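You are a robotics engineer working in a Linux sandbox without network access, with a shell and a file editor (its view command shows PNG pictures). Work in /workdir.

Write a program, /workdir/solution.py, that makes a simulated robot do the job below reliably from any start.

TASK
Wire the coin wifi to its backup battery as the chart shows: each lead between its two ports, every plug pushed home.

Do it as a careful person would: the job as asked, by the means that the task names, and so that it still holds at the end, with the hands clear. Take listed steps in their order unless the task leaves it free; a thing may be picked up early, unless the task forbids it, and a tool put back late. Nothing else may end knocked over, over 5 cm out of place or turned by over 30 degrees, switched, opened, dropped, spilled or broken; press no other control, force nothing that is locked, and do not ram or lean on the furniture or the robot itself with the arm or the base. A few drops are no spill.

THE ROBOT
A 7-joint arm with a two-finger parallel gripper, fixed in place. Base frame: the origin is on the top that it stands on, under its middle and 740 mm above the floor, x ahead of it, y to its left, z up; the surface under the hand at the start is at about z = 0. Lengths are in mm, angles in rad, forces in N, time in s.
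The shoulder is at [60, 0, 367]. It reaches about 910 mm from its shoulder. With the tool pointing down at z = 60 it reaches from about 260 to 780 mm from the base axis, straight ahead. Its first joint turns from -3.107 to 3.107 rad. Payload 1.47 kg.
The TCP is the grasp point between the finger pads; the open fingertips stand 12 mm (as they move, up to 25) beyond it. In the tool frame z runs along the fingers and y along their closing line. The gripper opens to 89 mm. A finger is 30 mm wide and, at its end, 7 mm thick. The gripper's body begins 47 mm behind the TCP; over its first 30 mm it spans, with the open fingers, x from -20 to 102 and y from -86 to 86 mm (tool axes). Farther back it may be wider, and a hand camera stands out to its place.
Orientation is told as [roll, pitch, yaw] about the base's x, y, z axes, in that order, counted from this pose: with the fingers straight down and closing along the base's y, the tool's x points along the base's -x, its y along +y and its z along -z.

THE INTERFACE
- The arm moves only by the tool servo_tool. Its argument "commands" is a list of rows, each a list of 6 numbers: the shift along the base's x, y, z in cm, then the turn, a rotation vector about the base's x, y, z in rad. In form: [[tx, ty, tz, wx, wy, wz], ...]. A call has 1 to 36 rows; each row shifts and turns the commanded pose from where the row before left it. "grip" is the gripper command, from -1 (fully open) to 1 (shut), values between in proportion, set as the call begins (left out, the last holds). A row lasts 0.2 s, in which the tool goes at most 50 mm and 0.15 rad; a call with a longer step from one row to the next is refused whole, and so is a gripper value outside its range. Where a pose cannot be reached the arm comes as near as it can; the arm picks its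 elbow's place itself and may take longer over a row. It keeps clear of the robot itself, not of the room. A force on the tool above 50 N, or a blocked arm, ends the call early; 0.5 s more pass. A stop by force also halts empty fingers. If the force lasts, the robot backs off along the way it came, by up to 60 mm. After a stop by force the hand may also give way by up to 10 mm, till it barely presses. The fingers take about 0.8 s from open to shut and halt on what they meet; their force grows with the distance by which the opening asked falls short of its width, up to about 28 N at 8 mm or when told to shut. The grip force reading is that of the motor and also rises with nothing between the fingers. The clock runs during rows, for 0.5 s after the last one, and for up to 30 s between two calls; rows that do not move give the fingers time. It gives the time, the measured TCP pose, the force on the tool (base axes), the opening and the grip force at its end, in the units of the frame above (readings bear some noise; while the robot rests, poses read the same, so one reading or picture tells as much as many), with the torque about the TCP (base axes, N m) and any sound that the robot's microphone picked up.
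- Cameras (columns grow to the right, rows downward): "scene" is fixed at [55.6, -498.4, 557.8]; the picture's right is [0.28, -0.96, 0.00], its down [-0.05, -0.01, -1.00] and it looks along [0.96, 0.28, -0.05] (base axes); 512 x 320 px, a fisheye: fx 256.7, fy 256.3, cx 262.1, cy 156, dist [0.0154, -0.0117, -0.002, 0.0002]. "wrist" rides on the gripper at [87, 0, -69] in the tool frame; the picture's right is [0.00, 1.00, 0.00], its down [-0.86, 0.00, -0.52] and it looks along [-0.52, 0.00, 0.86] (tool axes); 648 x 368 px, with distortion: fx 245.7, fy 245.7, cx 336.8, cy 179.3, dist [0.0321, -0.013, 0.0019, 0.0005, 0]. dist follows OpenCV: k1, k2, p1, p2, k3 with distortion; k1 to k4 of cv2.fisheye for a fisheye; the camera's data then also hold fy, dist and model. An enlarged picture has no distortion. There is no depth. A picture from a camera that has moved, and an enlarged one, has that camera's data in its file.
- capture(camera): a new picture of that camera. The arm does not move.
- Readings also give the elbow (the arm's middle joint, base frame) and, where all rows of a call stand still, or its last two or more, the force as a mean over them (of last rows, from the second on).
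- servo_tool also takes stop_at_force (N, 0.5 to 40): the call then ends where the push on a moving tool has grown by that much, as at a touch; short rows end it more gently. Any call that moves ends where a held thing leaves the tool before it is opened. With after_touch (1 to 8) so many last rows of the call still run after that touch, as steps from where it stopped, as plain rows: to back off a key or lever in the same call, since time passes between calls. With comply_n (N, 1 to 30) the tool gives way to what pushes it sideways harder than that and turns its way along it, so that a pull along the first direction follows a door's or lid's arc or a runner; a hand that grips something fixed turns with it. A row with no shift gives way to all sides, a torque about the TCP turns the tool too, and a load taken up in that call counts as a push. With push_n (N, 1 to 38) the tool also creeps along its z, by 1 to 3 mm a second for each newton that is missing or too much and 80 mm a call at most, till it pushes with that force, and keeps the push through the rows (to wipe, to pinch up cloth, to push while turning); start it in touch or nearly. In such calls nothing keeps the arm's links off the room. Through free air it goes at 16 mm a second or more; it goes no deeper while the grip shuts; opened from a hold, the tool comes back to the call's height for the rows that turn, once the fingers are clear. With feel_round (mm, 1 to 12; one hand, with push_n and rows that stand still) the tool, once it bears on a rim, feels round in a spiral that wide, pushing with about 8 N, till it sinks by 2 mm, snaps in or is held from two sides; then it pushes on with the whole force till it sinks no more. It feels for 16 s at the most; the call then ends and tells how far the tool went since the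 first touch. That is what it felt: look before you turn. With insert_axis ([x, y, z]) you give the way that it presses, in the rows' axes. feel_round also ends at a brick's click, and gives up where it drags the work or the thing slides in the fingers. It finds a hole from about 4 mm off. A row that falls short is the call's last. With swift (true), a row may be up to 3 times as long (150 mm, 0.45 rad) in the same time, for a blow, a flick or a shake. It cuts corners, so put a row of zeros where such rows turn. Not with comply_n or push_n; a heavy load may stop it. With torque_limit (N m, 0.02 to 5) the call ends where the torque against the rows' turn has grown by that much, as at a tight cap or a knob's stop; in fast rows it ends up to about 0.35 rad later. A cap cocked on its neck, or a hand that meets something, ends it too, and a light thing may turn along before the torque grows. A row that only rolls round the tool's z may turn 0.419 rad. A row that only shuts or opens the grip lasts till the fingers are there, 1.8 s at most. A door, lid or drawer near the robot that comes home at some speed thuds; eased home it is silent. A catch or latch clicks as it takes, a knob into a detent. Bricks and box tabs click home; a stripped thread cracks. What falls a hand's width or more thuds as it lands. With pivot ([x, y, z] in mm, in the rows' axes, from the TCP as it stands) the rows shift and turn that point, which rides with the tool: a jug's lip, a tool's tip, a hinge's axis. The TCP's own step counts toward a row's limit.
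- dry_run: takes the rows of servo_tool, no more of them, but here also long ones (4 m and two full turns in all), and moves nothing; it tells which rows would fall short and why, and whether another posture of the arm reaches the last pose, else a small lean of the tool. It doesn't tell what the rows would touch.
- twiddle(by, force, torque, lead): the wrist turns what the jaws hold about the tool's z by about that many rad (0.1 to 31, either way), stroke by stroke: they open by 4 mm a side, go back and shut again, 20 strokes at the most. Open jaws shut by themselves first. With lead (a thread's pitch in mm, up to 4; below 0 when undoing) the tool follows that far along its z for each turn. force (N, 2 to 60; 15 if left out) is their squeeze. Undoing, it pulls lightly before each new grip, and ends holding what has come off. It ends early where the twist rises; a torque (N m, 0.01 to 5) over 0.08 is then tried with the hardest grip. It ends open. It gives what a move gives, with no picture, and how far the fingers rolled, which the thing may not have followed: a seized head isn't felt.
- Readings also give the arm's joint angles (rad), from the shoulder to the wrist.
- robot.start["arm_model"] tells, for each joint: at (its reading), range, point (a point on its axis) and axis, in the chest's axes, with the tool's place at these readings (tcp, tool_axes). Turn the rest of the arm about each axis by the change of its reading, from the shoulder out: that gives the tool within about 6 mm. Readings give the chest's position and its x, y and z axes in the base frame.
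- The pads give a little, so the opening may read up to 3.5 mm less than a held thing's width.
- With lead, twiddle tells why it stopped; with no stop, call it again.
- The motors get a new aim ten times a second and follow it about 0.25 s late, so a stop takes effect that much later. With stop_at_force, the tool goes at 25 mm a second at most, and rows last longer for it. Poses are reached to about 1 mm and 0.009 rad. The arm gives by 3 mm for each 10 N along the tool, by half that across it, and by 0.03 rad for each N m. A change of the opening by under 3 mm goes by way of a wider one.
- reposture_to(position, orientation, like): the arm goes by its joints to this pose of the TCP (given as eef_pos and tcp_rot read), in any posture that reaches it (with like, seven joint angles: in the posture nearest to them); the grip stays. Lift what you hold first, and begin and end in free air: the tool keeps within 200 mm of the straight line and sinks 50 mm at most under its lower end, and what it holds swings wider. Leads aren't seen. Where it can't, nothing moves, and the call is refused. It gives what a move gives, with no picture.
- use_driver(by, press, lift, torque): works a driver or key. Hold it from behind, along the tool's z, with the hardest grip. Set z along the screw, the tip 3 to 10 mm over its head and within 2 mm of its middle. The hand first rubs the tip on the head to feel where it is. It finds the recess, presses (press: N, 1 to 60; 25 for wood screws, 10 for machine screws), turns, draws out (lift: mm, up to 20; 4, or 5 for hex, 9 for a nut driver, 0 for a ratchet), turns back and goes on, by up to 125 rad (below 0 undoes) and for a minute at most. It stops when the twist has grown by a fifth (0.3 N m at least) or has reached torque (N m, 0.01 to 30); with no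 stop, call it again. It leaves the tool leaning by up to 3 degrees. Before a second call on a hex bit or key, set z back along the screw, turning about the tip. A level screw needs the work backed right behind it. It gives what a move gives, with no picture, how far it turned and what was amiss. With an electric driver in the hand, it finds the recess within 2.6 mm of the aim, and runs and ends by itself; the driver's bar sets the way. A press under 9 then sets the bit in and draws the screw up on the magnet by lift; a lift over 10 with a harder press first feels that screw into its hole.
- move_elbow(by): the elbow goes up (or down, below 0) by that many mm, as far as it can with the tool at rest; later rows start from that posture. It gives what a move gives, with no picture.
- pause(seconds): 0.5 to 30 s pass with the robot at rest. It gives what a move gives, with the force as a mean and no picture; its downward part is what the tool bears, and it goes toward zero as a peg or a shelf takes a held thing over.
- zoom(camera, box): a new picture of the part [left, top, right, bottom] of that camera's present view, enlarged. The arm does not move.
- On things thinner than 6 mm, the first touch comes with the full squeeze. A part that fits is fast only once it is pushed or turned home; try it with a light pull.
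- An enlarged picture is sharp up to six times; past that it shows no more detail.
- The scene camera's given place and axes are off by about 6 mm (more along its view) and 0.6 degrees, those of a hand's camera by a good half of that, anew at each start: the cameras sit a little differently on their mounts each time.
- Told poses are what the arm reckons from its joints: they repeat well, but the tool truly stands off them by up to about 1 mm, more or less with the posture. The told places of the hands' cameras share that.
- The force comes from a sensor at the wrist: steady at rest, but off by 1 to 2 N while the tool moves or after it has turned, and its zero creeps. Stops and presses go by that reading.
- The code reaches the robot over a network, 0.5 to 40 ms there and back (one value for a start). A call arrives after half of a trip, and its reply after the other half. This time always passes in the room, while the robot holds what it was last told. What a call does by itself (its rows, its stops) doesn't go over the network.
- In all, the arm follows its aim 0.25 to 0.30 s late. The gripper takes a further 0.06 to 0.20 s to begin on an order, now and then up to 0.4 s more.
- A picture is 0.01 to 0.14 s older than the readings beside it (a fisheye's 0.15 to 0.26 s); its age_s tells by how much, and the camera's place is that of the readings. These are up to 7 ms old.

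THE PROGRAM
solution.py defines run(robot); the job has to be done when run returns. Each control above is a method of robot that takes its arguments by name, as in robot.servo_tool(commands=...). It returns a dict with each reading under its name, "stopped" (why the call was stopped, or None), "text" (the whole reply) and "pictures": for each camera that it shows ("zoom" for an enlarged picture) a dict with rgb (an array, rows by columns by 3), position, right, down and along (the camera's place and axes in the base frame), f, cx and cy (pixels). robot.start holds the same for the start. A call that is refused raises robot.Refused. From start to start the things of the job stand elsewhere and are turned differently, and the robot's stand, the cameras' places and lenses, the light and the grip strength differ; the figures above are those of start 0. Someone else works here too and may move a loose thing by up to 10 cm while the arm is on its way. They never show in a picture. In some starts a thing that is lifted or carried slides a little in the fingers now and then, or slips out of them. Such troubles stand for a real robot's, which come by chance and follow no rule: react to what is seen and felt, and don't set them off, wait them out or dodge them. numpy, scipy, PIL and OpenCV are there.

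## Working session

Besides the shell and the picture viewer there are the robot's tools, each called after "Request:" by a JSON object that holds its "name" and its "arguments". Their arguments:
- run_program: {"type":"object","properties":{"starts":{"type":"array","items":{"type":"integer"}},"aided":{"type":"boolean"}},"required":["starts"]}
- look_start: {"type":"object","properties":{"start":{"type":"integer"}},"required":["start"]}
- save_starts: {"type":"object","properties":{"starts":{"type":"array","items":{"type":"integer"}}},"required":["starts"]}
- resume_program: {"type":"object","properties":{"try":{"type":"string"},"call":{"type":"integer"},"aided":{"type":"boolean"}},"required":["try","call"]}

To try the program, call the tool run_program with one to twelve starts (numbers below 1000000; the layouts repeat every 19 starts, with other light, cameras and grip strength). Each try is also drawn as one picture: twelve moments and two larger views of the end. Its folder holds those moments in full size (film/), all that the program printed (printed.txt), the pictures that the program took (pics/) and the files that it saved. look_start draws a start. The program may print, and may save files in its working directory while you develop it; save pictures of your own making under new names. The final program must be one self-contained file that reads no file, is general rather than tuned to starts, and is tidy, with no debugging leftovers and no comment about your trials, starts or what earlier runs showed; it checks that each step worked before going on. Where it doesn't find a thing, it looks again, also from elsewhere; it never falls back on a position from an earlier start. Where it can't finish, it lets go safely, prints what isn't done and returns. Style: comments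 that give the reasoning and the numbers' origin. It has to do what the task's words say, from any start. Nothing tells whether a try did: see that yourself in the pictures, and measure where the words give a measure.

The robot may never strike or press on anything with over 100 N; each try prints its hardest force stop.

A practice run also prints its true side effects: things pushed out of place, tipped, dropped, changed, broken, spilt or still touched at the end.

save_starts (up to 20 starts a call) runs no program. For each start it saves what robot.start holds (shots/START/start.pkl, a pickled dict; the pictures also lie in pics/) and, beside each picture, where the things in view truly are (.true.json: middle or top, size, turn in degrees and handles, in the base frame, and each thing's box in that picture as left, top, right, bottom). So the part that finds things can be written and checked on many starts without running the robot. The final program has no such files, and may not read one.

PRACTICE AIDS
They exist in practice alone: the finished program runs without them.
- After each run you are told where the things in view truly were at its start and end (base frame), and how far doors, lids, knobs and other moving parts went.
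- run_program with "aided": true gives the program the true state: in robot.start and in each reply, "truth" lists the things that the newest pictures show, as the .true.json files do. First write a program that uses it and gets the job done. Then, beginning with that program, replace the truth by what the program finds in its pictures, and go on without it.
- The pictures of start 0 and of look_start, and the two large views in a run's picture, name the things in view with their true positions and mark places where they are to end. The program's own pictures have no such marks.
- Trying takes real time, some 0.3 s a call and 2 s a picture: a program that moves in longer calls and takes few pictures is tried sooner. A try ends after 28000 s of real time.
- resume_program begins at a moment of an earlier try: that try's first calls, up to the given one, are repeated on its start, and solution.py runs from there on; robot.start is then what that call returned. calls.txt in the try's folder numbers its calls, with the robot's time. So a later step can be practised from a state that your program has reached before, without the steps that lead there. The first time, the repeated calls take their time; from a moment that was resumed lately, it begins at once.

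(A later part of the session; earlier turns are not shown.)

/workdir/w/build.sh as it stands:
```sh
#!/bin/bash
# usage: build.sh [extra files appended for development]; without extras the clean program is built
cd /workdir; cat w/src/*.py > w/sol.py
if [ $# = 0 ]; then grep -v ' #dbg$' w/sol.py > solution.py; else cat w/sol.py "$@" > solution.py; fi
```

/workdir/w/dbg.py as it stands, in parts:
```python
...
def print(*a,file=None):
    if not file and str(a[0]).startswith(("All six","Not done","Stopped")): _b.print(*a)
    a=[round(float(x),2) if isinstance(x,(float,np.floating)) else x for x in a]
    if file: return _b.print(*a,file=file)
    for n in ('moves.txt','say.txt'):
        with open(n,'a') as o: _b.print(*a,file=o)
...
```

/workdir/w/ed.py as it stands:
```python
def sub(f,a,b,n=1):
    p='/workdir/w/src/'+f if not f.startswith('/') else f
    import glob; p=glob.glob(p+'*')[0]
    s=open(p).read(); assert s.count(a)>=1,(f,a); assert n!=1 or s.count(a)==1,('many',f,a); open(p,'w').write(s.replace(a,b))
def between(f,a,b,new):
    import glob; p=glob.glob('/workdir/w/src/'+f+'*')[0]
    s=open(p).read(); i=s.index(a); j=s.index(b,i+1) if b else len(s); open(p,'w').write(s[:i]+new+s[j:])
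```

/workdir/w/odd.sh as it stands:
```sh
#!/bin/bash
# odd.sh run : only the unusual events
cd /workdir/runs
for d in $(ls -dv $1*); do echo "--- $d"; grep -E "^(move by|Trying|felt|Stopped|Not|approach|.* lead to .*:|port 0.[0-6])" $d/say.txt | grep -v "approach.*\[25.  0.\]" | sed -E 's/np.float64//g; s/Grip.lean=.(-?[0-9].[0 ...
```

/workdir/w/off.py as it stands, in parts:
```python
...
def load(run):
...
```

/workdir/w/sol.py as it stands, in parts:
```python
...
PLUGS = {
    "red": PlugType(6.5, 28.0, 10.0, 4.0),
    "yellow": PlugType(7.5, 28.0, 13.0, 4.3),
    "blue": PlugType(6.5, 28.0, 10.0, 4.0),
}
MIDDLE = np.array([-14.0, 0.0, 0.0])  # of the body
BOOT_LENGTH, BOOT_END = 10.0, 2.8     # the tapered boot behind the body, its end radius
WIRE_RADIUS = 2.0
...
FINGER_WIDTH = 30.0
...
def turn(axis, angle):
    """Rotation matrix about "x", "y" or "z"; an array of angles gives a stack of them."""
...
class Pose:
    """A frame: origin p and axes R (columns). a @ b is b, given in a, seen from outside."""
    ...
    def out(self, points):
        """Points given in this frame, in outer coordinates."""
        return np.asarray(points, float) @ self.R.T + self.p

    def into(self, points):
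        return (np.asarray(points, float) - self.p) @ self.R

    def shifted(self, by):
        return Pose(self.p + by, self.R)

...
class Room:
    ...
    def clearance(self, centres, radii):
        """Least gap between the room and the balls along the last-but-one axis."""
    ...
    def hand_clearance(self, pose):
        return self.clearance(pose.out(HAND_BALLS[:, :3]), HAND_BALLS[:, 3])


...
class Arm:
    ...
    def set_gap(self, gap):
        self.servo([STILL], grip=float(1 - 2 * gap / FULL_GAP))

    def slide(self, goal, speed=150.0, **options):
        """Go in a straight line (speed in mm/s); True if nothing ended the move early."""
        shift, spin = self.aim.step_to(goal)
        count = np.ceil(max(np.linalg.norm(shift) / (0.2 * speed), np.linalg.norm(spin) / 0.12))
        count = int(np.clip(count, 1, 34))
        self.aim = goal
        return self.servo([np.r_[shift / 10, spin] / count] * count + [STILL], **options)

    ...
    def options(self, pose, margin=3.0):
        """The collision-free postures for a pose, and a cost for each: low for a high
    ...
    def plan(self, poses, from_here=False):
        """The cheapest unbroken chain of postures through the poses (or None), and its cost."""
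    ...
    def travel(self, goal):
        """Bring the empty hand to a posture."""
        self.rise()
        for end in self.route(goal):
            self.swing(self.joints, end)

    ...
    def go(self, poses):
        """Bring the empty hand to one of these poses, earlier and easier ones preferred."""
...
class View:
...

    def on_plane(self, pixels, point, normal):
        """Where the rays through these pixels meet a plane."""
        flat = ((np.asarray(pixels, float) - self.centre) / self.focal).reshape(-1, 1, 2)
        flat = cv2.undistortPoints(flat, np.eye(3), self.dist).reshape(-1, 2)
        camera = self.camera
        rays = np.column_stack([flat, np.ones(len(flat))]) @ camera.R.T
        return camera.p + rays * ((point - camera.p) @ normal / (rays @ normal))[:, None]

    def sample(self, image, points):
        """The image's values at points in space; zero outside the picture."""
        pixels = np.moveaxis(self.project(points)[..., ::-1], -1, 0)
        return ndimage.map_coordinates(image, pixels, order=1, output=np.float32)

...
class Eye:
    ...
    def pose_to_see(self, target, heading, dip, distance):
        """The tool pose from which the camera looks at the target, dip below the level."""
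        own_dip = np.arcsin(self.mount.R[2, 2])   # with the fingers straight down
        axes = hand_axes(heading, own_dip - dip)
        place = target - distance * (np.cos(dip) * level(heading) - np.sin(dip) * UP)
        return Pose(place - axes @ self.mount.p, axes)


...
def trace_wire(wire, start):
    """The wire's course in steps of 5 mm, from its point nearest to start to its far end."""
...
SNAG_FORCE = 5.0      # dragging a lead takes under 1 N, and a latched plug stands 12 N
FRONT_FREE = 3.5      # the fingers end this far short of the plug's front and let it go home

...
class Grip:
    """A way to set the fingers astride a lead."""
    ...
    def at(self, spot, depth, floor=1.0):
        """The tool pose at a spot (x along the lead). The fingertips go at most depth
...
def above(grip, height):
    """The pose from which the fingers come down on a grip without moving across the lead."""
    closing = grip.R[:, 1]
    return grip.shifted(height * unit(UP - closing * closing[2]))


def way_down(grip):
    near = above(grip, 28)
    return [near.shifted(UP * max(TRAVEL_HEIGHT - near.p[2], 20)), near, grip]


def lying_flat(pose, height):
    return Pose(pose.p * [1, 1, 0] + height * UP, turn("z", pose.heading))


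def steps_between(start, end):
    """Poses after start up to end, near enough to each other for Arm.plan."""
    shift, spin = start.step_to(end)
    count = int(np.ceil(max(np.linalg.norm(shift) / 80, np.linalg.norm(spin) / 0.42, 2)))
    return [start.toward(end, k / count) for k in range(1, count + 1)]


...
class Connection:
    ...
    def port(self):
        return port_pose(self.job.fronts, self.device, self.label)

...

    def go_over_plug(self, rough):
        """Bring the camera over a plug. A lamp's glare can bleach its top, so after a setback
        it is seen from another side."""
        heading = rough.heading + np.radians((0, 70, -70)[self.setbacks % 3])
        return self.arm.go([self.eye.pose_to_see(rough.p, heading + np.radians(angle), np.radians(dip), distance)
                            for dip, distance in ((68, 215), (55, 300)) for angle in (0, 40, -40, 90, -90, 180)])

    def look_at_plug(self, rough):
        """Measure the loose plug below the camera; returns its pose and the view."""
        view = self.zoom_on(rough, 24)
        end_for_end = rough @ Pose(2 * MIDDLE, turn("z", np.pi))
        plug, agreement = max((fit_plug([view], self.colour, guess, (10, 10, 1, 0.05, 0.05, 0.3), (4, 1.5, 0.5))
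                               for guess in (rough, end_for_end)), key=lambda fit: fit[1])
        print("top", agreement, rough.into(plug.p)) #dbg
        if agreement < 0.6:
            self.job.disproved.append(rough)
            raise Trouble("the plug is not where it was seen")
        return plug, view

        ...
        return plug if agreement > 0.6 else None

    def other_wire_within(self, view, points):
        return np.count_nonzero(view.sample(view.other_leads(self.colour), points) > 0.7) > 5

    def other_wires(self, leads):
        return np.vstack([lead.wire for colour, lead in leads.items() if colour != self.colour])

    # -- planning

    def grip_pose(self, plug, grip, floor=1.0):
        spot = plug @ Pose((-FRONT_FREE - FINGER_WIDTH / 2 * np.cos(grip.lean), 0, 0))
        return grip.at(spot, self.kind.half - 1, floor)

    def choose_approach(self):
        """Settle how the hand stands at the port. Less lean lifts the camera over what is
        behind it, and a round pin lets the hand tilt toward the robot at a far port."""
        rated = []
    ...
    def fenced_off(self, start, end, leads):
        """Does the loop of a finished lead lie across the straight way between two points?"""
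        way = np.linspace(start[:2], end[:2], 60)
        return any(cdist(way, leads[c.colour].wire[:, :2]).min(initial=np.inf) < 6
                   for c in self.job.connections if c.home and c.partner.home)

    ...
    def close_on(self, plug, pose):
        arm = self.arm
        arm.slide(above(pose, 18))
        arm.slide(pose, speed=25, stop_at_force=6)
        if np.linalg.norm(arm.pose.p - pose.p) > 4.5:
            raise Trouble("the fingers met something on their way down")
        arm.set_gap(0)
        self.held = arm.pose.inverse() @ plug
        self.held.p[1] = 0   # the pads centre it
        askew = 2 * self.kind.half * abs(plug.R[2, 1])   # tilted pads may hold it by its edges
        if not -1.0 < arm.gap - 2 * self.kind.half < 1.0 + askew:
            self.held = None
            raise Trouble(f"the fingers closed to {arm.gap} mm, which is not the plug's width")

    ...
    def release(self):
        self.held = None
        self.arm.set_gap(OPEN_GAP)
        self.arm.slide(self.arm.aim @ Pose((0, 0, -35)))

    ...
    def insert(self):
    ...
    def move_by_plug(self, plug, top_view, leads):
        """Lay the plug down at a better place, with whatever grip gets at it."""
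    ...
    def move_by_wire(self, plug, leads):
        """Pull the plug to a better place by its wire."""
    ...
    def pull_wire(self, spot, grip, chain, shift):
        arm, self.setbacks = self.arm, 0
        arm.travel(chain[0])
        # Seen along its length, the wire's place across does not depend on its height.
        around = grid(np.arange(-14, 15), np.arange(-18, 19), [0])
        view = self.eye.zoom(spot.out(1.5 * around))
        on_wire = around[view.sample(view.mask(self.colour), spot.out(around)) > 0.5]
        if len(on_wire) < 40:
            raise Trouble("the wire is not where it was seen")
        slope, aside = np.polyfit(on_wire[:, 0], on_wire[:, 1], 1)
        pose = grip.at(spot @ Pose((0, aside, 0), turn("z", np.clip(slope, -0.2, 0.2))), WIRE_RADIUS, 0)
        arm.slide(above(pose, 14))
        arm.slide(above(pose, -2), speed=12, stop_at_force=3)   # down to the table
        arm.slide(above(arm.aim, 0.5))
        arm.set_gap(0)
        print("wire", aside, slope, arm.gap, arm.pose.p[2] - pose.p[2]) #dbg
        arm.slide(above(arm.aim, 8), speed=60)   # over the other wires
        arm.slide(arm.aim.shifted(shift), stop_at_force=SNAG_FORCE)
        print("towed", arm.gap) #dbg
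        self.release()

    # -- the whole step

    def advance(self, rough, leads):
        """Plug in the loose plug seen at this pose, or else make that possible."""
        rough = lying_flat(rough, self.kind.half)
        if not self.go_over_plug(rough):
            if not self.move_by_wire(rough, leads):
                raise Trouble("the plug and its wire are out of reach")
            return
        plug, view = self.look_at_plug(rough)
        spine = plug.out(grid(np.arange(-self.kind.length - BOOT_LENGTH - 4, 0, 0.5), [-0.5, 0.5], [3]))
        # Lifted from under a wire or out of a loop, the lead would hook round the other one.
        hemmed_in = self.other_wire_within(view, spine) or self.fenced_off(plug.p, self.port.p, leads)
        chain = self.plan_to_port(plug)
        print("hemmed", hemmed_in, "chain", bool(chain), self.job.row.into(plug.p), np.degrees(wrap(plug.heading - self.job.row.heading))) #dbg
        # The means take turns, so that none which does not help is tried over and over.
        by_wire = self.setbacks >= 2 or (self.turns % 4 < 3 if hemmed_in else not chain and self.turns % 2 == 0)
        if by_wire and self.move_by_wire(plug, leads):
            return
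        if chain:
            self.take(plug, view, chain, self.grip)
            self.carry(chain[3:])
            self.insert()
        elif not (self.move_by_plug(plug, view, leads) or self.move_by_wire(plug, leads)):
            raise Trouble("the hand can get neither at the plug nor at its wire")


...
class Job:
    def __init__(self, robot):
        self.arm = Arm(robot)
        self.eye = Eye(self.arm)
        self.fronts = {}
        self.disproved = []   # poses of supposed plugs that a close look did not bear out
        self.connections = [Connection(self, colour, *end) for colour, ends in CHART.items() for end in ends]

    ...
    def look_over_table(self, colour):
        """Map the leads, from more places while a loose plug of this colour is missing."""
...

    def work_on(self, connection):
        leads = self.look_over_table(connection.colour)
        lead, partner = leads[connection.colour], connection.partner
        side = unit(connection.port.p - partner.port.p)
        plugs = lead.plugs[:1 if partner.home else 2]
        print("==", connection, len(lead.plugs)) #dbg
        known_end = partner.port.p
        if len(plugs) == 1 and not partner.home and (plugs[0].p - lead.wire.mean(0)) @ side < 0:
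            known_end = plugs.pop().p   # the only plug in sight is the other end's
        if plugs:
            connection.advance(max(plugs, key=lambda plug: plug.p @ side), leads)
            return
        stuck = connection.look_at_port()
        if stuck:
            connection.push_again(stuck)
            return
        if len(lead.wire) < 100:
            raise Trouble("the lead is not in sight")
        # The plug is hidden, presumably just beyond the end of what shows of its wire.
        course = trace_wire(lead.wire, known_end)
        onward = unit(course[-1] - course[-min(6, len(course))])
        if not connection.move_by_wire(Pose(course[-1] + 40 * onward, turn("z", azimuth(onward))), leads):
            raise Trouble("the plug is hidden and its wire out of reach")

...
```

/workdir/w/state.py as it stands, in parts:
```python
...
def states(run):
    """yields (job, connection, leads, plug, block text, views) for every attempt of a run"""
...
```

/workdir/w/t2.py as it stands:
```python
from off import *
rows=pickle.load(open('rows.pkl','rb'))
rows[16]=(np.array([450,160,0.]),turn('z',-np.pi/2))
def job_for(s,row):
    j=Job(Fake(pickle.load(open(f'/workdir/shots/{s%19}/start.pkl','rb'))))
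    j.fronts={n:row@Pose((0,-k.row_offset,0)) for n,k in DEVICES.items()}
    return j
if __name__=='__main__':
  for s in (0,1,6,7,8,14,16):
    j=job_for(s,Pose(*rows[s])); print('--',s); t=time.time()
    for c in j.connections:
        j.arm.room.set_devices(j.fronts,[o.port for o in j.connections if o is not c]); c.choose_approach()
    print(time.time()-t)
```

View /workdir/w/m.jpg

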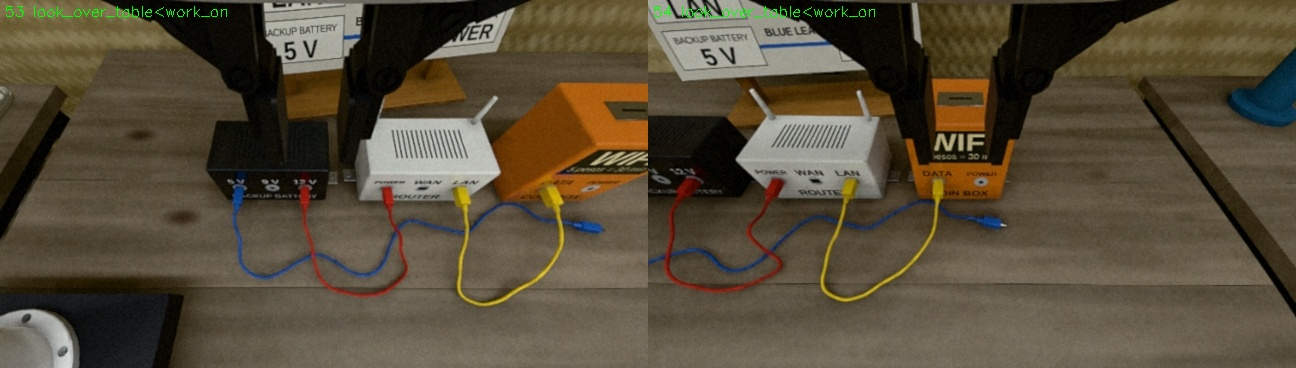

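```bash
cd /workdir/w; python3 - <<'E'
from ed import *
between('i_job','    def go_over_plug','    def look_at_plug','''    def go_over_plug(self, rough):
        """Bring the camera over a plug, with nothing in between if possible. A lamp's glare
        can bleach its top, so after a setback it is seen from another side."""
        heading = rough.heading + np.radians((0, 70, -70)[self.setbacks % 3])
        poses = [self.eye.pose_to_see(rough.p, heading + np.radians(angle), np.radians(dip), distance)
                 for dip, distance in ((68, 215), (55, 300)) for angle in (0, 40, -40, 90, -90, 180)]
        sights = [np.linspace(rough.out(MIDDLE), pose.out(self.eye.mount.p), 30)[2:] for pose in poses]
        unblocked = [pose for pose, sight in zip(poses, sights) if self.arm.room.clearance(sight, 10) > 0]
        return self.arm.go(unblocked) or self.arm.go(poses)

''')
sub('i_job','''    # -- planning
''','''    def wire_course(self, plug, leads):
        return trace_wire(leads[self.colour].wire, plug.out((-self.kind.length - BOOT_LENGTH, 0, 0)))

    # -- planning
''')
sub('i_job','''        arm = self.arm
        course = trace_wire(leads[self.colour].wire, plug.out((-self.kind.length - BOOT_LENGTH, 0, 0)))
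''','''        arm, course = self.arm, self.wire_course(plug, leads)
''')
sub('i_job','''        pose = grip.at(spot @ Pose((0, aside, 0), turn("z", np.clip(slope, -0.2, 0.2))), WIRE_RADIUS, 0)
        arm.slide(above(pose, 14))
        arm.slide(above(pose, -2), speed=12, stop_at_force=3)   # down to the table
        arm.slide(above(arm.aim, 0.5))
''','''        self.touch_down(grip.at(spot @ Pose((0, aside, 0), turn("z", np.clip(slope, -0.2, 0.2))), WIRE_RADIUS, 0))
''')
sub('i_job','''print("wire", aside, slope, arm.gap, arm.pose.p[2] - pose.p[2])''','''print("wire", aside, slope, arm.gap)''')
sub('i_job','''    # -- the whole step
''','''    def touch_down(self, pose):
        """Lower the fingertips till they feel the table, and lift them just off it."""
        self.arm.slide(above(pose, 14))
        self.arm.slide(above(pose, -2), speed=12, stop_at_force=3)
        self.arm.slide(above(self.arm.aim, 0.5))

    def rake(self, plug, leads):
        """With shut fingers, draw a lead away from the fronts where no grip fits beside them."""
        arm, row = self.arm, self.job.row
        shift = -85 * row.ahead
        for ahead, aside, _ in row.into([plug.out(MIDDLE), *self.wire_course(plug, leads)[:60:2]]):
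            # The leaning fingertips come down 4 mm from the casing and take up 29 mm more.
            for lean in np.radians([25, 14, 35]) if -CRAMPED < ahead < -38 else ():
                spot = row @ Pose((-4 - FINGER_WIDTH / 2 * np.cos(lean), aside, 0))
                pose = Grip(lean).at(spot, 0, 0)
                chain, _ = arm.plan(way_down(pose) + steps_between(pose, pose.shifted(shift)))
                if chain and not self.fenced_off(spot.p, spot.p + shift, leads):
                    print("move by rake", ahead, aside, lean) #dbg
                    self.setbacks = 0
                    arm.travel(chain[0])
                    arm.set_gap(0)
                    self.touch_down(pose)
                    arm.slide(arm.aim.shifted(shift), stop_at_force=SNAG_FORCE)
                    self.release()
                    return True
        return False

    # -- the whole step
''')
sub('i_job','''        elif not (self.move_by_plug(plug, view, leads) or self.move_by_wire(plug, leads)):
''','''        elif not (self.move_by_plug(plug, view, leads) or self.move_by_wire(plug, leads) or self.rake(plug, leads)):
''')
sub('i_job','''FRONT_FREE = 3.5 ''','''CRAMPED = 70.0        # nearer to the fronts, the hand's knuckles do not fit beside a casing
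FRONT_FREE = 3.5 ''')
sub('i_job','''    def work_on(self, connection):
        leads = self.look_over_table(connection.colour)
''','''    def clear_fronts(self, colour, leads):
        """Seated plugs would shut in a loose one that lies close to the fronts. So before the
        lead of this colour goes in, such a plug is pulled out into the open; True if one was."""
        for other in PLUGS:
            ends = [c for c in self.connections if c.colour == other and not c.home]
            for plug in leads[other].plugs[:len(ends)] if other != colour and self.clearings < 4 else ():
                ahead, aside, _ = self.row.into(plug.out(MIDDLE))
                if ahead > -CRAMPED and abs(aside) < 320:
                    self.clearings += 1
                    end = min(ends, key=lambda c: np.linalg.norm(c.port.p - plug.p))
                    print("move by clearing", end, ahead, aside) #dbg
                    if end.move_by_wire(lying_flat(plug, end.kind.half), leads) or end.rake(plug, leads):
                        return True
        return False

    def work_on(self, connection):
        leads = self.look_over_table(connection.colour)
        if self.clear_fronts(connection.colour, leads):
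            return
''')
sub('i_job','''        self.disproved = []   # poses''','''        self.clearings = 0    # how often clear_fronts has tried to move a plug
        self.disproved = []   # poses''')
between('d_view','    def on_plane','    def sample','')
E
cat > noclear.py <<'E'

import os as _os
if int(_os.getcwd().split('start')[-1].split('_')[0])>=5000:
    Job.clear_fronts=lambda *a:False
E
./build.sh w/dbg.py w/noclear.py; python3 - <<'E'
import json,glob,pickle,numpy as np,sys
sys.path.insert(0,'/workdir/w')
from t2 import *
for s in range(19):
    R=Pose(*rows[s]); T={}
    for f in glob.glob(f'/workdir/shots/{s}/pics/*.true.json'):
        for t in json.load(open(f))['things']:
            if 'plug' in t['name']: T[tuple(t['centre'])]=t['name'][0]
    print(s,' '.join(f"{n}{R.into(c)[:2].round().astype(int)}" for c,n in T.items() if R.into(c)[0]>-80),len(T))
print([(s,s%19) for s in range(4000,4019)],5000%19)
E
```

```text
0 y[ -52 -348] 6
1 y[ -74 -345] 6
2 r[-24 272] r[ -51 -130] y[ -71 -405] 6
3 r[ -77 -211] 5
4 r[-28 212] 6
5 r[-44 371] y[ -38 -170] 6
6 r[ -43 -185] y[-32  17] 5
7 b[ -45 -240] 6
8 r[-41 244] y[ -25 -313] 6
9 b[-28 204] 6
10 y[ -34 -255] 5
11 r[-79 239] 6
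12 r[ -69 -190] 6
13 r[-48 322] b[ -61 -337] 6
14 r[-29 360] y[ -56 -237] 6
15 r[-65 341] b[-35 202] 6
16 r[-52 351] 5
17 r[-34 392] r[-79  -9] 6
18 r[ -14 -182] y[-20  -9] y[ -19 -395] 4
[(4000, 10), (4001, 11), (4002, 12), (4003, 13), (4004, 14), (4005, 15), (4006, 16), (4007, 17), (4008, 18), (4009, 0), (4010, 1), (4011, 2), (4012, 3), (4013, 4), (4014, 5), (4015, 6), (4016, 7), (4017, 8), (4018, 9)] 3
```

Request:
{"name": "run_program", "arguments": {"starts": [4016,4018,4005,4015,4008,4014,4000,4004,4017,5006,5004,4011], "aided": true}}

```text
start 4016: the program ran to its end; ended at 779 s after 507 calls; force stops 0; side effects: none; picture: runs/024_start4016/film.png
truly, at the start (base frame, mm): red lead middle [154.0, -451.0, 4.0]; red plug middle [167.0, -249.0, 7.0], turned -2.0 degrees; red plug middle [142.0, -652.0, 7.0], turned -2.0 degrees; yellow lead middle [155.0, -577.0, 4.0]; yellow plug middle [194.0, -399.0, 8.0], turned -28.0 degrees; yellow plug middle [145.0, -764.0, 8.0], turned -11.0 degrees; blue lead middle [205.0, -370.0, 2.0]; blue plug middle [166.0, -51.0, 7.0], turned 7.0 degrees; blue plug middle [245.0, -690.0, 7.0], turned 7.0 degrees
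truly, at the end (base frame, mm): red lead middle [189.0, -350.0, 28.0]; red plug middle [275.0, -270.0, 49.0], turned -91.0 degrees; red plug middle [276.0, -395.0, 50.0], turned 90.0 degrees; yellow lead middle [179.0, -564.0, 24.0]; yellow plug middle [277.0, -505.0, 50.0], turned -90.0 degrees; blue lead middle [190.0, -418.0, 23.0]; blue plug middle [276.0, -170.0, 50.0], turned -90.0 degrees; wiring chart middle [557.0, -384.0, 175.0], turned -81.0 degrees
All six plugs are home.

start 4018: the program ran to its end; ended at 509 s after 335 calls; force stops 0; side effects: none; picture: runs/024_start4018/film.png
truly, at the start (base frame, mm): red lead middle [352.0, -21.0, 3.0]; red plug middle [199.0, 111.0, 7.0], turned 49.0 degrees; red plug middle [504.0, -153.0, 7.0], turned 49.0 degrees; yellow lead middle [498.0, -111.0, 3.0]; yellow plug middle [376.0, 39.0, 8.0], turned 39.0 degrees; yellow plug middle [621.0, -260.0, 8.0], turned 39.0 degrees; blue lead middle [528.0, -62.0, 2.0]; blue plug middle [325.0, 187.0, 7.0], turned 39.0 degrees; blue plug middle [730.0, -312.0, 7.0], turned 39.0 degrees; wiring chart middle [551.0, 289.0, 175.0], turned -41.0 degrees
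truly, at the end (base frame, mm): red lead middle [314.0, 74.0, 25.0]; red plug middle [350.0, 181.0, 50.0], turned -45.0 degrees; red plug middle [439.0, 92.0, 50.0], turned 135.0 degrees; yellow lead middle [488.0, -94.0, 26.0]; yellow plug middle [518.0, 16.0, 50.0], turned -45.0 degrees; blue lead middle [393.0, -3.0, 19.0]; blue plug middle [280.0, 251.0, 50.0], turned -45.0 degrees; wiring chart middle [551.0, 289.0, 175.0], turned -41.0 degrees
All six plugs are home.

start 4005: the program ran to its end; ended at 700 s after 442 calls; force stops 0; side effects: none; picture: runs/024_start4005/film.png
truly, at the start (base frame, mm): red lead middle [394.0, 27.0, 3.0]; red plug middle [271.0, 187.0, 7.0], turned 37.0 degrees; red plug middle [522.0, -129.0, 7.0], turned 48.0 degrees; yellow lead middle [568.0, -205.0, 3.0]; yellow plug middle [451.0, -51.0, 12.0], turned 44.0 degrees; yellow plug middle [680.0, -363.0, 8.0], turned 35.0 degrees; blue lead middle [526.0, -189.0, 3.0]; blue plug middle [390.0, 110.0, 7.0], turned 34.0 degrees; blue plug middle [749.0, -424.0, 7.0], turned 34.0 degrees
truly, at the end (base frame, mm): red lead middle [378.0, 16.0, 25.0]; red plug middle [421.0, 110.0, 50.0], turned -45.0 degrees; red plug middle [509.0, 22.0, 50.0], turned 133.0 degrees; yellow lead middle [561.0, -166.0, 25.0]; yellow plug middle [589.0, -55.0, 50.0], turned -45.0 degrees; yellow plug middle [682.0, -148.0, 50.0], turned 135.0 degrees; blue lead middle [460.0, -87.0, 21.0]; blue plug middle [351.0, 181.0, 50.0], turned -45.0 degrees; blue plug middle [727.0, -196.0, 50.0], turned 135.0 degrees; wiring chart middle [788.0, 126.0, 175.0], turned -52.0 degrees
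All six plugs are home.

start 4015: the program ran to its end; ended at 645 s after 424 calls; force stops 0; side effects: none; picture: runs/024_start4015/film.png
truly, at the start (base frame, mm): red lead middle [210.0, -387.0, 3.0]; red plug middle [173.0, -189.0, 7.0], turned 11.0 degrees; red plug middle [247.0, -585.0, 7.0], turned 10.0 degrees; yellow lead middle [199.0, -567.0, 4.0]; yellow plug middle [258.0, -383.0, 8.0], turned -19.0 degrees; yellow plug middle [143.0, -752.0, 8.0], turned -17.0 degrees; blue lead middle [98.0, -360.0, 2.0]; blue plug middle [41.0, -677.0, 7.0], turned -10.0 degrees
truly, at the end (base frame, mm): red lead middle [179.0, -304.0, 23.0]; red plug middle [276.0, -220.0, 50.0], turned -89.0 degrees; red plug middle [275.0, -346.0, 50.0], turned 94.0 degrees; yellow lead middle [179.0, -514.0, 24.0]; yellow plug middle [277.0, -455.0, 50.0], turned -90.0 degrees; yellow plug middle [278.0, -587.0, 50.0], turned 90.0 degrees; blue lead middle [169.0, -382.0, 21.0]; blue plug middle [276.0, -120.0, 50.0], turned -90.0 degrees; blue plug middle [276.0, -653.0, 50.0], turned 90.0 degrees; wiring chart middle [531.0, -404.0, 175.0], turned -94.0 degrees
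All six plugs are home.

start 4008: the program ran to its end; ended at 490 s after 309 calls; force stops 0; side effects: none; picture: runs/024_start4008/film.png
truly, at the start (base frame, mm): red lead middle [439.0, 37.0, 3.0]; red plug middle [277.0, 156.0, 7.0], turned 52.0 degrees; red plug middle [607.0, -74.0, 7.0], turned 57.0 degrees; yellow lead middle [611.0, -98.0, 3.0]; yellow plug middle [481.0, 43.0, 8.0], turned 35.0 degrees; yellow plug middle [754.0, -228.0, 8.0], turned 48.0 degrees; blue lead middle [447.0, -173.0, 2.0]; blue plug middle [206.0, 40.0, 7.0], turned 49.0 degrees; blue plug middle [688.0, -387.0, 7.0], turned 49.0 degrees; wiring chart middle [690.0, 208.0, 175.0], turned -60.0 degrees
truly, at the end (base frame, mm): red lead middle [351.0, 49.0, 24.0]; red plug middle [351.0, 180.0, 50.0], turned -42.0 degrees; red plug middle [439.0, 91.0, 50.0], turned 139.0 degrees; yellow lead middle [491.0, -97.0, 24.0]; yellow plug middle [518.0, 16.0, 50.0], turned -45.0 degrees; yellow plug middle [611.0, -78.0, 50.0], turned 135.0 degrees; blue lead middle [391.0, -11.0, 19.0]; blue plug middle [280.0, 251.0, 49.0], turned -45.0 degrees; blue plug middle [657.0, -126.0, 50.0], turned 135.0 degrees; wiring chart middle [690.0, 208.0, 175.0], turned -60.0 degrees
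All six plugs are home.

start 4014: the program ran to its end; ended at 520 s after 342 calls; force stops 0; side effects: none; picture: runs/024_start4014/film.png
truly, at the start (base frame, mm): red lead middle [390.0, 64.0, 3.0]; red plug middle [265.0, 222.0, 7.0], turned 38.0 degrees; red plug middle [513.0, -96.0, 7.0], turned 36.0 degrees; yellow lead middle [490.0, -48.0, 3.0]; yellow plug middle [329.0, 59.0, 8.0], turned 56.0 degrees; yellow plug middle [651.0, -156.0, 8.0], turned 56.0 degrees; blue lead middle [485.0, -177.0, 2.0]; blue plug middle [250.0, 42.0, 7.0], turned 47.0 degrees; blue plug middle [721.0, -396.0, 7.0], turned 47.0 degrees
truly, at the end (base frame, mm): red lead middle [385.0, 2.0, 25.0]; red plug middle [421.0, 110.0, 50.0], turned -45.0 degrees; red plug middle [510.0, 22.0, 50.0], turned 135.0 degrees; yellow lead middle [561.0, -166.0, 24.0]; yellow plug middle [589.0, -55.0, 50.0], turned -45.0 degrees; yellow plug middle [682.0, -148.0, 50.0], turned 135.0 degrees; blue lead middle [461.0, -80.0, 25.0]; blue plug middle [351.0, 181.0, 50.0], turned -44.0 degrees; wiring chart middle [731.0, 187.0, 175.0], turned -54.0 degrees
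All six plugs are home.

start 4000: the program ran to its end; ended at 572 s after 370 calls; force stops 0; side effects: none; picture: runs/024_start4000/film.png
truly, at the start (base frame, mm): red lead middle [397.0, -57.0, 3.0]; red plug middle [253.0, 84.0, 7.0], turned 46.0 degrees; red plug middle [527.0, -209.0, 7.0], turned 34.0 degrees; yellow lead middle [510.0, -159.0, 3.0]; yellow plug middle [354.0, -54.0, 8.0], turned 46.0 degrees; yellow plug middle [679.0, -248.0, 8.0], turned 59.0 degrees; blue lead middle [337.0, -70.0, 2.0]; blue plug middle [152.0, 196.0, 7.0], turned 41.0 degrees; blue plug middle [570.0, -293.0, 7.0], turned 41.0 degrees; wiring chart middle [692.0, 84.0, 175.0], turned -46.0 degrees
truly, at the end (base frame, mm): red lead middle [349.0, -34.0, 26.0]; red plug middle [385.0, 74.0, 50.0], turned -46.0 degrees; red plug middle [474.0, -14.0, 50.0], turned 135.0 degrees; yellow lead middle [526.0, -202.0, 24.0]; yellow plug middle [553.0, -90.0, 50.0], turned -45.0 degrees; yellow plug middle [647.0, -184.0, 49.0], turned 135.0 degrees; blue lead middle [423.0, -120.0, 18.0]; blue plug middle [315.0, 145.0, 50.0], turned -45.0 degrees; blue plug middle [692.0, -232.0, 50.0], turned 135.0 degrees; wiring chart middle [692.0, 84.0, 175.0], turned -46.0 degrees
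All six plugs are home.

start 4004: the program ran to its end; ended at 612 s after 383 calls; force stops 0; side effects: none; picture: runs/024_start4004/film.png
truly, at the start (base frame, mm): red lead middle [430.0, -50.0, 3.0]; red plug middle [320.0, 120.0, 7.0], turned 35.0 degrees; red plug middle [541.0, -219.0, 8.0], turned 37.0 degrees; yellow lead middle [563.0, -211.0, 3.0]; yellow plug middle [405.0, -100.0, 8.0], turned 55.0 degrees; yellow plug middle [722.0, -322.0, 8.0], turned 55.0 degrees; blue lead middle [462.0, -239.0, 2.0]; blue plug middle [297.0, 37.0, 7.0], turned 33.0 degrees; blue plug middle [648.0, -502.0, 7.0], turned 33.0 degrees
truly, at the end (base frame, mm): red lead middle [423.0, -108.0, 26.0]; red plug middle [456.0, 4.0, 50.0], turned -45.0 degrees; red plug middle [545.0, -85.0, 50.0], turned 135.0 degrees; yellow lead middle [596.0, -272.0, 27.0]; yellow plug middle [624.0, -161.0, 50.0], turned -45.0 degrees; yellow plug middle [718.0, -255.0, 50.0], turned 135.0 degrees; blue lead middle [496.0, -188.0, 18.0]; blue plug middle [386.0, 75.0, 50.0], turned -45.0 degrees; blue plug middle [763.0, -302.0, 50.0], turned 135.0 degrees
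All six plugs are home.

start 4017: the program ran to its end; ended at 691 s after 437 calls; force stops 0; side effects: none; picture: runs/024_start4017/film.png
truly, at the start (base frame, mm): red lead middle [344.0, 276.0, 3.0]; red plug middle [156.0, 348.0, 7.0], turned 71.0 degrees; red plug middle [537.0, 213.0, 7.0], turned 71.0 degrees; yellow lead middle [524.0, 327.0, 3.0]; yellow plug middle [335.0, 292.0, 8.0], turned 100.0 degrees; yellow plug middle [713.0, 365.0, 8.0], turned 101.0 degrees; blue lead middle [278.0, 215.0, 2.0]; blue plug middle [-41.0, 256.0, 7.0], turned 83.0 degrees; blue plug middle [597.0, 175.0, 7.0], turned 83.0 degrees
truly, at the end (base frame, mm): red lead middle [271.0, 273.0, 24.0]; red plug middle [220.0, 376.0, 50.0], turned 0.0 degrees; red plug middle [345.0, 376.0, 49.0], turned 180.0 degrees; yellow lead middle [511.0, 279.0, 25.0]; yellow plug middle [455.0, 377.0, 50.0], turned 0.0 degrees; yellow plug middle [587.0, 377.0, 50.0], turned -180.0 degrees; blue lead middle [381.0, 277.0, 17.0]; blue plug middle [120.0, 376.0, 50.0], turned 0.0 degrees; wiring chart middle [399.0, 584.0, 175.0], turned 3.0 degrees
All six plugs are home.

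start 5006: the program ran to its end; ended at 799 s after 438 calls; force stops 0; side effects: none; picture: runs/024_start5006/film.png
truly, at the start (base frame, mm): red lead middle [352.0, -21.0, 3.0]; red plug middle [199.0, 111.0, 7.0], turned 49.0 degrees; red plug middle [504.0, -153.0, 7.0], turned 49.0 degrees; yellow lead middle [498.0, -111.0, 3.0]; yellow plug middle [376.0, 39.0, 8.0], turned 39.0 degrees; yellow plug middle [621.0, -260.0, 8.0], turned 39.0 degrees; blue lead middle [528.0, -62.0, 2.0]; blue plug middle [325.0, 187.0, 7.0], turned 39.0 degrees; blue plug middle [730.0, -312.0, 7.0], turned 39.0 degrees
truly, at the end (base frame, mm): red lead middle [314.0, 73.0, 26.0]; red plug middle [350.0, 181.0, 50.0], turned -45.0 degrees; red plug middle [439.0, 92.0, 50.0], turned 135.0 degrees; yellow lead middle [488.0, -94.0, 26.0]; yellow plug middle [518.0, 16.0, 50.0], turned -45.0 degrees; yellow plug middle [611.0, -78.0, 50.0], turned 135.0 degrees; blue lead middle [473.0, -52.0, 9.0]; blue plug middle [325.0, 188.0, 7.0], turned 40.0 degrees; wiring chart middle [551.0, 289.0, 175.0], turned -41.0 degrees
Not done: blue lead to battery 5 V

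start 5004: the program ran to its end; ended at 582 s after 388 calls; force stops 0; side effects: none; picture: runs/024_start5004/film.png
truly, at the start (base frame, mm): red lead middle [154.0, -451.0, 4.0]; red plug middle [167.0, -249.0, 7.0], turned -2.0 degrees; red plug middle [142.0, -652.0, 7.0], turned -2.0 degrees; yellow lead middle [155.0, -577.0, 4.0]; yellow plug middle [194.0, -399.0, 8.0], turned -28.0 degrees; yellow plug middle [145.0, -764.0, 8.0], turned -11.0 degrees; blue lead middle [205.0, -370.0, 2.0]; blue plug middle [166.0, -51.0, 7.0], turned 7.0 degrees; blue plug middle [245.0, -690.0, 7.0], turned 7.0 degrees
truly, at the end (base frame, mm): red lead middle [182.0, -343.0, 31.0]; red plug middle [276.0, -270.0, 50.0], turned -89.0 degrees; red plug middle [276.0, -395.0, 50.0], turned 90.0 degrees; yellow lead middle [182.0, -557.0, 26.0]; yellow plug middle [277.0, -505.0, 50.0], turned -90.0 degrees; yellow plug middle [277.0, -637.0, 50.0], turned 90.0 degrees; blue lead middle [172.0, -427.0, 21.0]; blue plug middle [275.0, -170.0, 50.0], turned -90.0 degrees; blue plug middle [276.0, -703.0, 50.0], turned 90.0 degrees; wiring chart middle [557.0, -384.0, 175.0], turned -81.0 degrees
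All six plugs are home.

start 4011: the program ran to its end; ended at 454 s after 288 calls; force stops 0; side effects: none; picture: runs/024_start4011/film.png
truly, at the start (base frame, mm): red lead middle [482.0, 17.0, 3.0]; red plug middle [349.0, 168.0, 7.0], turned 41.0 degrees; red plug middle [615.0, -135.0, 7.0], turned 41.0 degrees; yellow lead middle [651.0, -214.0, 3.0]; yellow plug middle [507.0, -85.0, 8.0], turned 48.0 degrees; yellow plug middle [795.0, -343.0, 8.0], turned 48.0 degrees; blue lead middle [452.0, -194.0, 2.0]; blue plug middle [678.0, -424.0, 7.0], turned 44.0 degrees; wiring chart middle [710.0, 147.0, 175.0], turned -49.0 degrees
truly, at the end (base frame, mm): red lead middle [385.0, 2.0, 25.0]; red plug middle [421.0, 110.0, 50.0], turned -45.0 degrees; red plug middle [510.0, 22.0, 50.0], turned 135.0 degrees; yellow lead middle [560.0, -166.0, 24.0]; yellow plug middle [589.0, -55.0, 50.0], turned -45.0 degrees; yellow plug middle [682.0, -148.0, 50.0], turned 135.0 degrees; blue lead middle [459.0, -80.0, 25.0]; blue plug middle [351.0, 181.0, 50.0], turned -45.0 degrees; blue plug middle [728.0, -196.0, 50.0], turned 136.0 degrees; wiring chart middle [710.0, 147.0, 175.0], turned -49.0 degrees
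All six plugs are home.
```

```bash
cd /workdir/w; ./odd.sh 024 16 | grep -v approach | sed 's/move by //; s/ [0-9]\.[0-9] *\]/]/g'; cat > t24.py <<'E'
from state import *
for run in sys.argv[1:]:
  for j,c,leads,plug,b,vs in states(run):
    if 'neither' in b:
        L=leads(); row=j.row; arm=j.arm; shift=-85*row.ahead
        for ahead, aside, _ in row.into([plug.out(MIDDLE), *c.wire_course(plug, L)[:60:2]]):
            o=[]
            for lean in np.radians([25, 14, 35]) if -CRAMPED < ahead < -38 else ():
                spot = row @ Pose((-4 - FINGER_WIDTH / 2 * np.cos(lean), aside, 0)); pose = Grip(lean).at(spot, 0, 0)
                P=way_down(pose) + steps_between(pose, pose.shifted(shift))
                o.append(str([(round(arm.room.hand_clearance(p)),len(arm.options(p)[0])) for p in P]).replace(' ','')+('F' if c.fenced_off(spot.p, spot.p + shift, L) else ''))
            if o: print(round(ahead),round(aside),*o)
        break
E
python3 t24.py 024_start5006
```

```text
--- 024_start4000
clearing yellow coin box DATA -35 -253
wire 90 0.69,0.0,F [-32 -267] [-80 -254]
clearing yellow coin box DATA -63 -235
wire 58 0.0,0.0,F [-57 -248] [-173 -279]
wire 114 0.0,0.0,F [-130 117] [-161 2.0]
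wire 124 0.69,0.0,F [-94 446] [-125 331]
--- 024_start4004
clearing yellow coin box DATA -56 -237
wire 74 0.0,0.0,F [-54 -250] [-139 -166]
plug 0.0,0.0,F [-25 373] [-141 341]
wire 192 0.0,0.0,F [-128 239] [-248 119]
wire 117 0.0,0.0,F [-155 81] [-239 -3.6]
felt [-1.6 1.0] snap
--- 024_start4005
clearing blue battery 5 V -36 201
wire 88 0.0,0.0,F [-33 215] [-153 95]
wire 56 0.0,0.0,F [-97 60] [-132 24]
blue battery 5 V: the lead is snagged
wire 115 0.0,0.0,F [-118 168] [-203 83]
wire 56 0.0,0.0,F [-231 110] [-244 62]
wire 57 0.0,0.0,F [-184 -330] [-197 -282]
--- 024_start4008
clearing yellow router LAN -19 -11
wire 161 0.34,0.0,T [-17 2.3] [-133 -28]
wire 113 0.0,0.0,F [-92 97] [-123 -18]
--- 024_start4011
wire 102 0.69,0.0,F [-22 287] [-142 166]
--- 024_start4014
clearing yellow coin box DATA -40 -168
wire 58 0.0,0.0,F [-38 -182] [-120 -204]
plug 0.0,0.0,F [-41 384] [-123 362]
wire 176 0.0,0.0,F [-117 205] [-237 85]
--- 024_start4015
clearing yellow router LAN -32 14
wire 133 0.0,0.0,F [-28 27] [-132 -32]
felt [-0.8 -0.1 -0.1] snap
wire 90 0.0,0.0,F [-114 85] [-114 0.3]
wire 73 0.0,0.0,F [-108 21] [-150 -51]
2 Trying another way: a move was refused: it found no way there; nothing moved
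wire 131 0.69,0.0,F [-132 368] [-132 248]
plug 0.69,0.17,F [-98 275] [-183 128]
--- 024_start4016
clearing blue coin box POWER -45 -240
wire 73 0.69,0.0,F [-43 -253] [-190 -169]
2 red router POWER: the fingers met something on their way down
wire 295 0.0,0.0,F [-171 -172] [-214 -98]
wire 118 0.0,0.0,F [-100 92] [-174 49]
wire 118 0.0,0.0,F [-100 92] [-174 50]
wire 118 0.0,0.0,F [-100 92] [-174 50]
wire 114 0.69,0.0,F [-125 412] [-210 265]
wire 191 0.0,0.0,F [-150 -195] [-224 -153]
wire 144 0.0,0.0,F [-152 -180 7. ] [-196 -155]
wire 58 0.0,0.0,F [-175 -156] [-200 -113]
--- 024_start4017
clearing yellow coin box DATA -25 -312
wire 175 0.34,0.0,F [-23 -325] [-127 -265]
plug 0.69,-0.17,F [-36 257] [-86 257]
wire 118 0.0,0.0,F [-82 142] [-142 38]
4 blue battery 5 V: the hand can get neither at the plug nor at its wire
wire 128 0.34,0.0,F [-145 359] [-95 359]
wire 195 -0.34,0.0,T [-132 350] [-89 325]
wire 157 0.0,0.0,F [-127 318] [-127 268]
--- 024_start4018
clearing blue battery 5 V -27 202
wire 88 0.69,0.0,F [-26 216] [-86 156]
wire 58 0.0,0.0,F [-117 71] [-130 23]
wire 58 0.0,0.0,F [-80 192] [-116 156]
--- 024_start5004
wire 74 0.0,0.0,F [-103 81] [-145 8.1]
wire 162 0.0,0.0,F [-148 -370] [-148 -200]
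wire 129 0.34,0.0,F [-128 414] [-213 267]
felt [-3.4 -0.1] 
wire 262 0.34,0.0,T [-44 -255] [-164 -255]
wire 213 0.0,0.0,F [-53 -219] [-138 -220]
wire 71 0.0,0.0,F [-101 -188] [-186 -188]
--- 024_start5006
wire 56 0.0,0.0,F [-93 74] [-154 14]
4 blue battery 5 V: the hand can get neither at the plug nor at its wire
blue coin box POWER: a move was refused: it found no way there; nothing moved
12 blue battery 5 V: the hand can get neither at the plug nor at its wire
Not done: blue battery 5 V
-41 130 [(11,264),(8,289),(-2,0),(10,271),(10,171)] [(7,212),(5,311),(-2,0),(10,321),(10,245)] [(14,221),(10,253),(-2,0),(10,168),(10,136)]
-47 122 [(11,271),(9,300),(0,0),(10,279),(10,182)] [(8,215),(5,305),(2,0),(10,331),(10,258)] [(14,230),(11,259),(-1,0),(10,182),(10,149)]
-54 114 [(14,287),(9,307),(0,0),(10,285),(10,194)] [(11,221),(6,306),(2,0),(10,337),(10,269)] [(17,235),(11,268),(-1,0),(10,202),(10,154)]
-59 106 [(14,304),(8,319),(-1,0),(10,290),(10,223)] [(11,225),(5,304),(-1,0),(10,340),(10,285)] [(17,251),(10,274),(-1,0),(10,218),(10,157)]
-62 96 [(14,316),(4,330),(-11,0),(10,295),(10,243)]F [(11,225),(4,300),(-11,0),(8,346),(10,297)]F [(17,264),(4,282),(-11,0),(10,259),(10,173)]F
-62 86 [(14,323),(-6,0),(-16,0),(8,307),(10,271)]F [(11,234),(-6,0),(-15,0),(2,0),(10,311)]F [(17,286),(-6,0),(-17,0),(8,266),(10,183)]F
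-61 76 [(14,330),(-16,0),(-16,0),(7,319),(10,278)]F [(11,231),(-16,0),(-15,0),(1,0),(10,331)]F [(17,293),(-16,0),(-17,0),(7,274),(10,199)]F
-59 67 [(14,339),(-13,0),(-13,0),(7,333),(10,284)] [(11,226),(-13,0),(-11,0),(1,0),(10,354)] [(17,299),(-13,0),(-13,0),(7,281),(10,225)]
-54 58 [(14,350),(-4,0),(-4,0),(8,354),(10,289)]F [(11,223),(-4,0),(-4,0),(3,372),(10,358)]F [(17,307),(-4,0),(-4,0),(9,287),(10,260)]F
-49 49 [(14,364),(-7,0),(-7,0),(7,360),(10,297)]F [(11,222),(-7,0),(-7,0),(2,0),(10,363)]F [(17,315),(-7,0),(-7,0),(8,300),(10,268)]F
-43 41 [(14,362),(-15,0),(-13,0),(7,361),(10,311)]F [(11,214),(-15,0),(-11,0),(1,0),(10,371)]F [(17,321),(-15,0),(-13,0),(7,319),(10,276)]F
-44 -26 [(14,263),(-8,0),(-16,0),(7,386),(10,373)]F [(11,200),(-8,0),(-15,0),(2,0),(10,287)]F [(17,380),(-8,0),(-17,0),(8,365),(10,366)]F
-53 -32 [(14,256),(-14,0),(-16,0),(7,388),(10,377)]F [(11,197),(-14,0),(-15,0),(1,0),(10,275)]F [(17,352),(-14,0),(-17,0),(7,369),(10,370)]F
-61 -37 [(14,253),(-18,0),(-14,0),(7,389),(10,382)]F [(11,193),(-18,0),(-14,0),(1,0),(10,271)]F [(17,344),(-18,0),(-14,0),(7,369),(10,372)]F
-69 -44 [(14,250),(-12,0),(-12,0),(7,392),(10,384)]F [(11,194),(-12,0),(-11,0),(1,0),(10,261)]F [(17,328),(-12,0),(-12,0),(7,375),(10,377)]F
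```

```bash
cd /workdir/w; grep -E "VIEW|^==|^hemmed|^wire|^towed|^move by|lead to .*:|^both|^closed" ../runs/024_start4016/moves.txt | sed -n '/== red lead to router/,/== yellow lead to coin/p' | grep -v look_over | cut -c1-110 | sed 's/np.float64//g' | head -52; python3 t23.py 024_start4017
```

```text
== red lead to router POWER 1
VIEW 23 zoom_on<look_at_plug
hemmed False chain True [-166.01 -173.61    6.88] -95.33
VIEW 24 zoom_on<take
both 0.99 [ 124.51 -623.43    5.88] [ -1.12   2.74 -95.26]
red lead to router POWER: the fingers met something on their way down
== red lead to router POWER 1
VIEW 27 zoom_on<look_at_plug
hemmed False chain True [-172.71 -171.51    6.76] -100.85
VIEW 28 zoom_on<take
both 0.97 [ 117.89 -621.31    6.15] [  -2.18    1.25 -101.53]
red lead to router POWER: the fingers met something on their way down
== red lead to router POWER 1
VIEW 31 zoom_on<look_at_plug
hemmed False chain True [-171.76 -172.13    6.51] -101.47
move by wire 295 Grip(lean=(0.0), roll=(0.0), flip=False) [-171.76 -172.13    6.51] [-214.
VIEW 32 pull_wire<move_by_wire
wire 2.83 -0.45 2.8
towed 2.8
== red lead to router POWER 1
VIEW 35 zoom_on<look_at_plug
hemmed False chain True [-180.94 -121.09    6.87] -103.0
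VIEW 36 zoom_on<take
both 1.0 [ 109.48 -570.79    6.23] [   0.32    1.93 -103.04]
closed True 13.3
VIEW 37 measure_held<line_up
VIEW 38 line_up<insert
== yellow lead to router LAN 2
VIEW 41 zoom_on<look_at_plug
hemmed True chain True [-100.95   92.4     8.33] 59.93
move by wire 118 Grip(lean=(0.0), roll=(0.0), flip=False) [-100.95   92.4     8.33] [-174.
VIEW 42 pull_wire<move_by_wire
wire -0.37 0.02 0.0
towed 0.0
== yellow lead to router LAN 2
VIEW 45 zoom_on<look_at_plug
hemmed True chain True [-100.61   92.84    8.44] 59.62
move by wire 118 Grip(lean=(0.0), roll=(0.0), flip=False) [-100.61   92.84    8.44] [-174.
VIEW 46 pull_wire<move_by_wire
wire -0.06 0.0 0.0
towed 0.0
== yellow lead to router LAN 2
VIEW 49 zoom_on<look_at_plug
hemmed True chain True [-100.71   92.55    8.39] 59.87
move by wire 118 Grip(lean=(0.0), roll=(0.0), flip=False) [-100.71   92.55    8.39] [-174.
VIEW 50 pull_wire<move_by_wire
wire -0.52 0.0 0.0
towed 0.0
== yellow lead to router LAN 2
VIEW 53 zoom_on<look_at_plug
hemmed True chain True [-100.79   92.54    8.35] 60.06
VIEW 54 zoom_on<take
024_start4017 blue lead to battery 5 V [-130.83  455.29    6.9 ]
145
[array([-88., 382.,   6.]), array([-71., 351.,   6.]), array([-88., 430.,   6.])]
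4 [-142.  399.] 177 00000000 58>134 58>168 58>88
7 [-142.  384.] 162 00000000 73>148 73>182 73>102
10 [-147.  370.] 149 00000000 87>161 87>194 87>114
13 [-157.  358.] 141 00000000 100>171 100>204 100>123
16 [-166.  347.] 132 00000000 114>183 114>214 114>134
19 [-171.  332.] 122 00000000 129>197 129>228F 129>148
22 [-171.  318.] 108 00000000 144>211 144>242F 144>163
25 [-166.  303.] 94 00000000 156>226 156>257F 156>177
28 [-159.  291.] 79 00000000 167>239F 167>271F 167>190
31 [-150.  278.] 64 00000000 178>252F 178>284F 178>204
34 [-142.  265.] 49 00000010 190>265F 190>298F 190>217
37 [-137.  251.] 34 00100110 204>280F 204>313F 204>232F
40 [-135.  237.] 21 00100110 219>295F 219>327F 219>247F
43 [-142.  224.] 13 00100111 232>307F 232>339F 232>259F
46 [-153.  213.] 9 00100111 243>316F 243>348F 243>268F
49 [-165.  205.] 12 00100110 253>324F 253>355F 253>276F
52 [-178.  196.] 18 11100110 263>333F 263>363F 263>284F
55 [-187.  185.] 21 11100110 276>344F 276>375F 276>296F
58 [-192.  171.] 19 10100110 291>359F 291>389F 291>310F
61 [-191.  156.] 12 10101110 305>374F 305>403F 305>325F
64 [-186.  142.] 6 11101110 319>388F 319>418F 319>339F
67 [-178.  130.] 4 11111110 329>399F 329>430F 329>351F
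```

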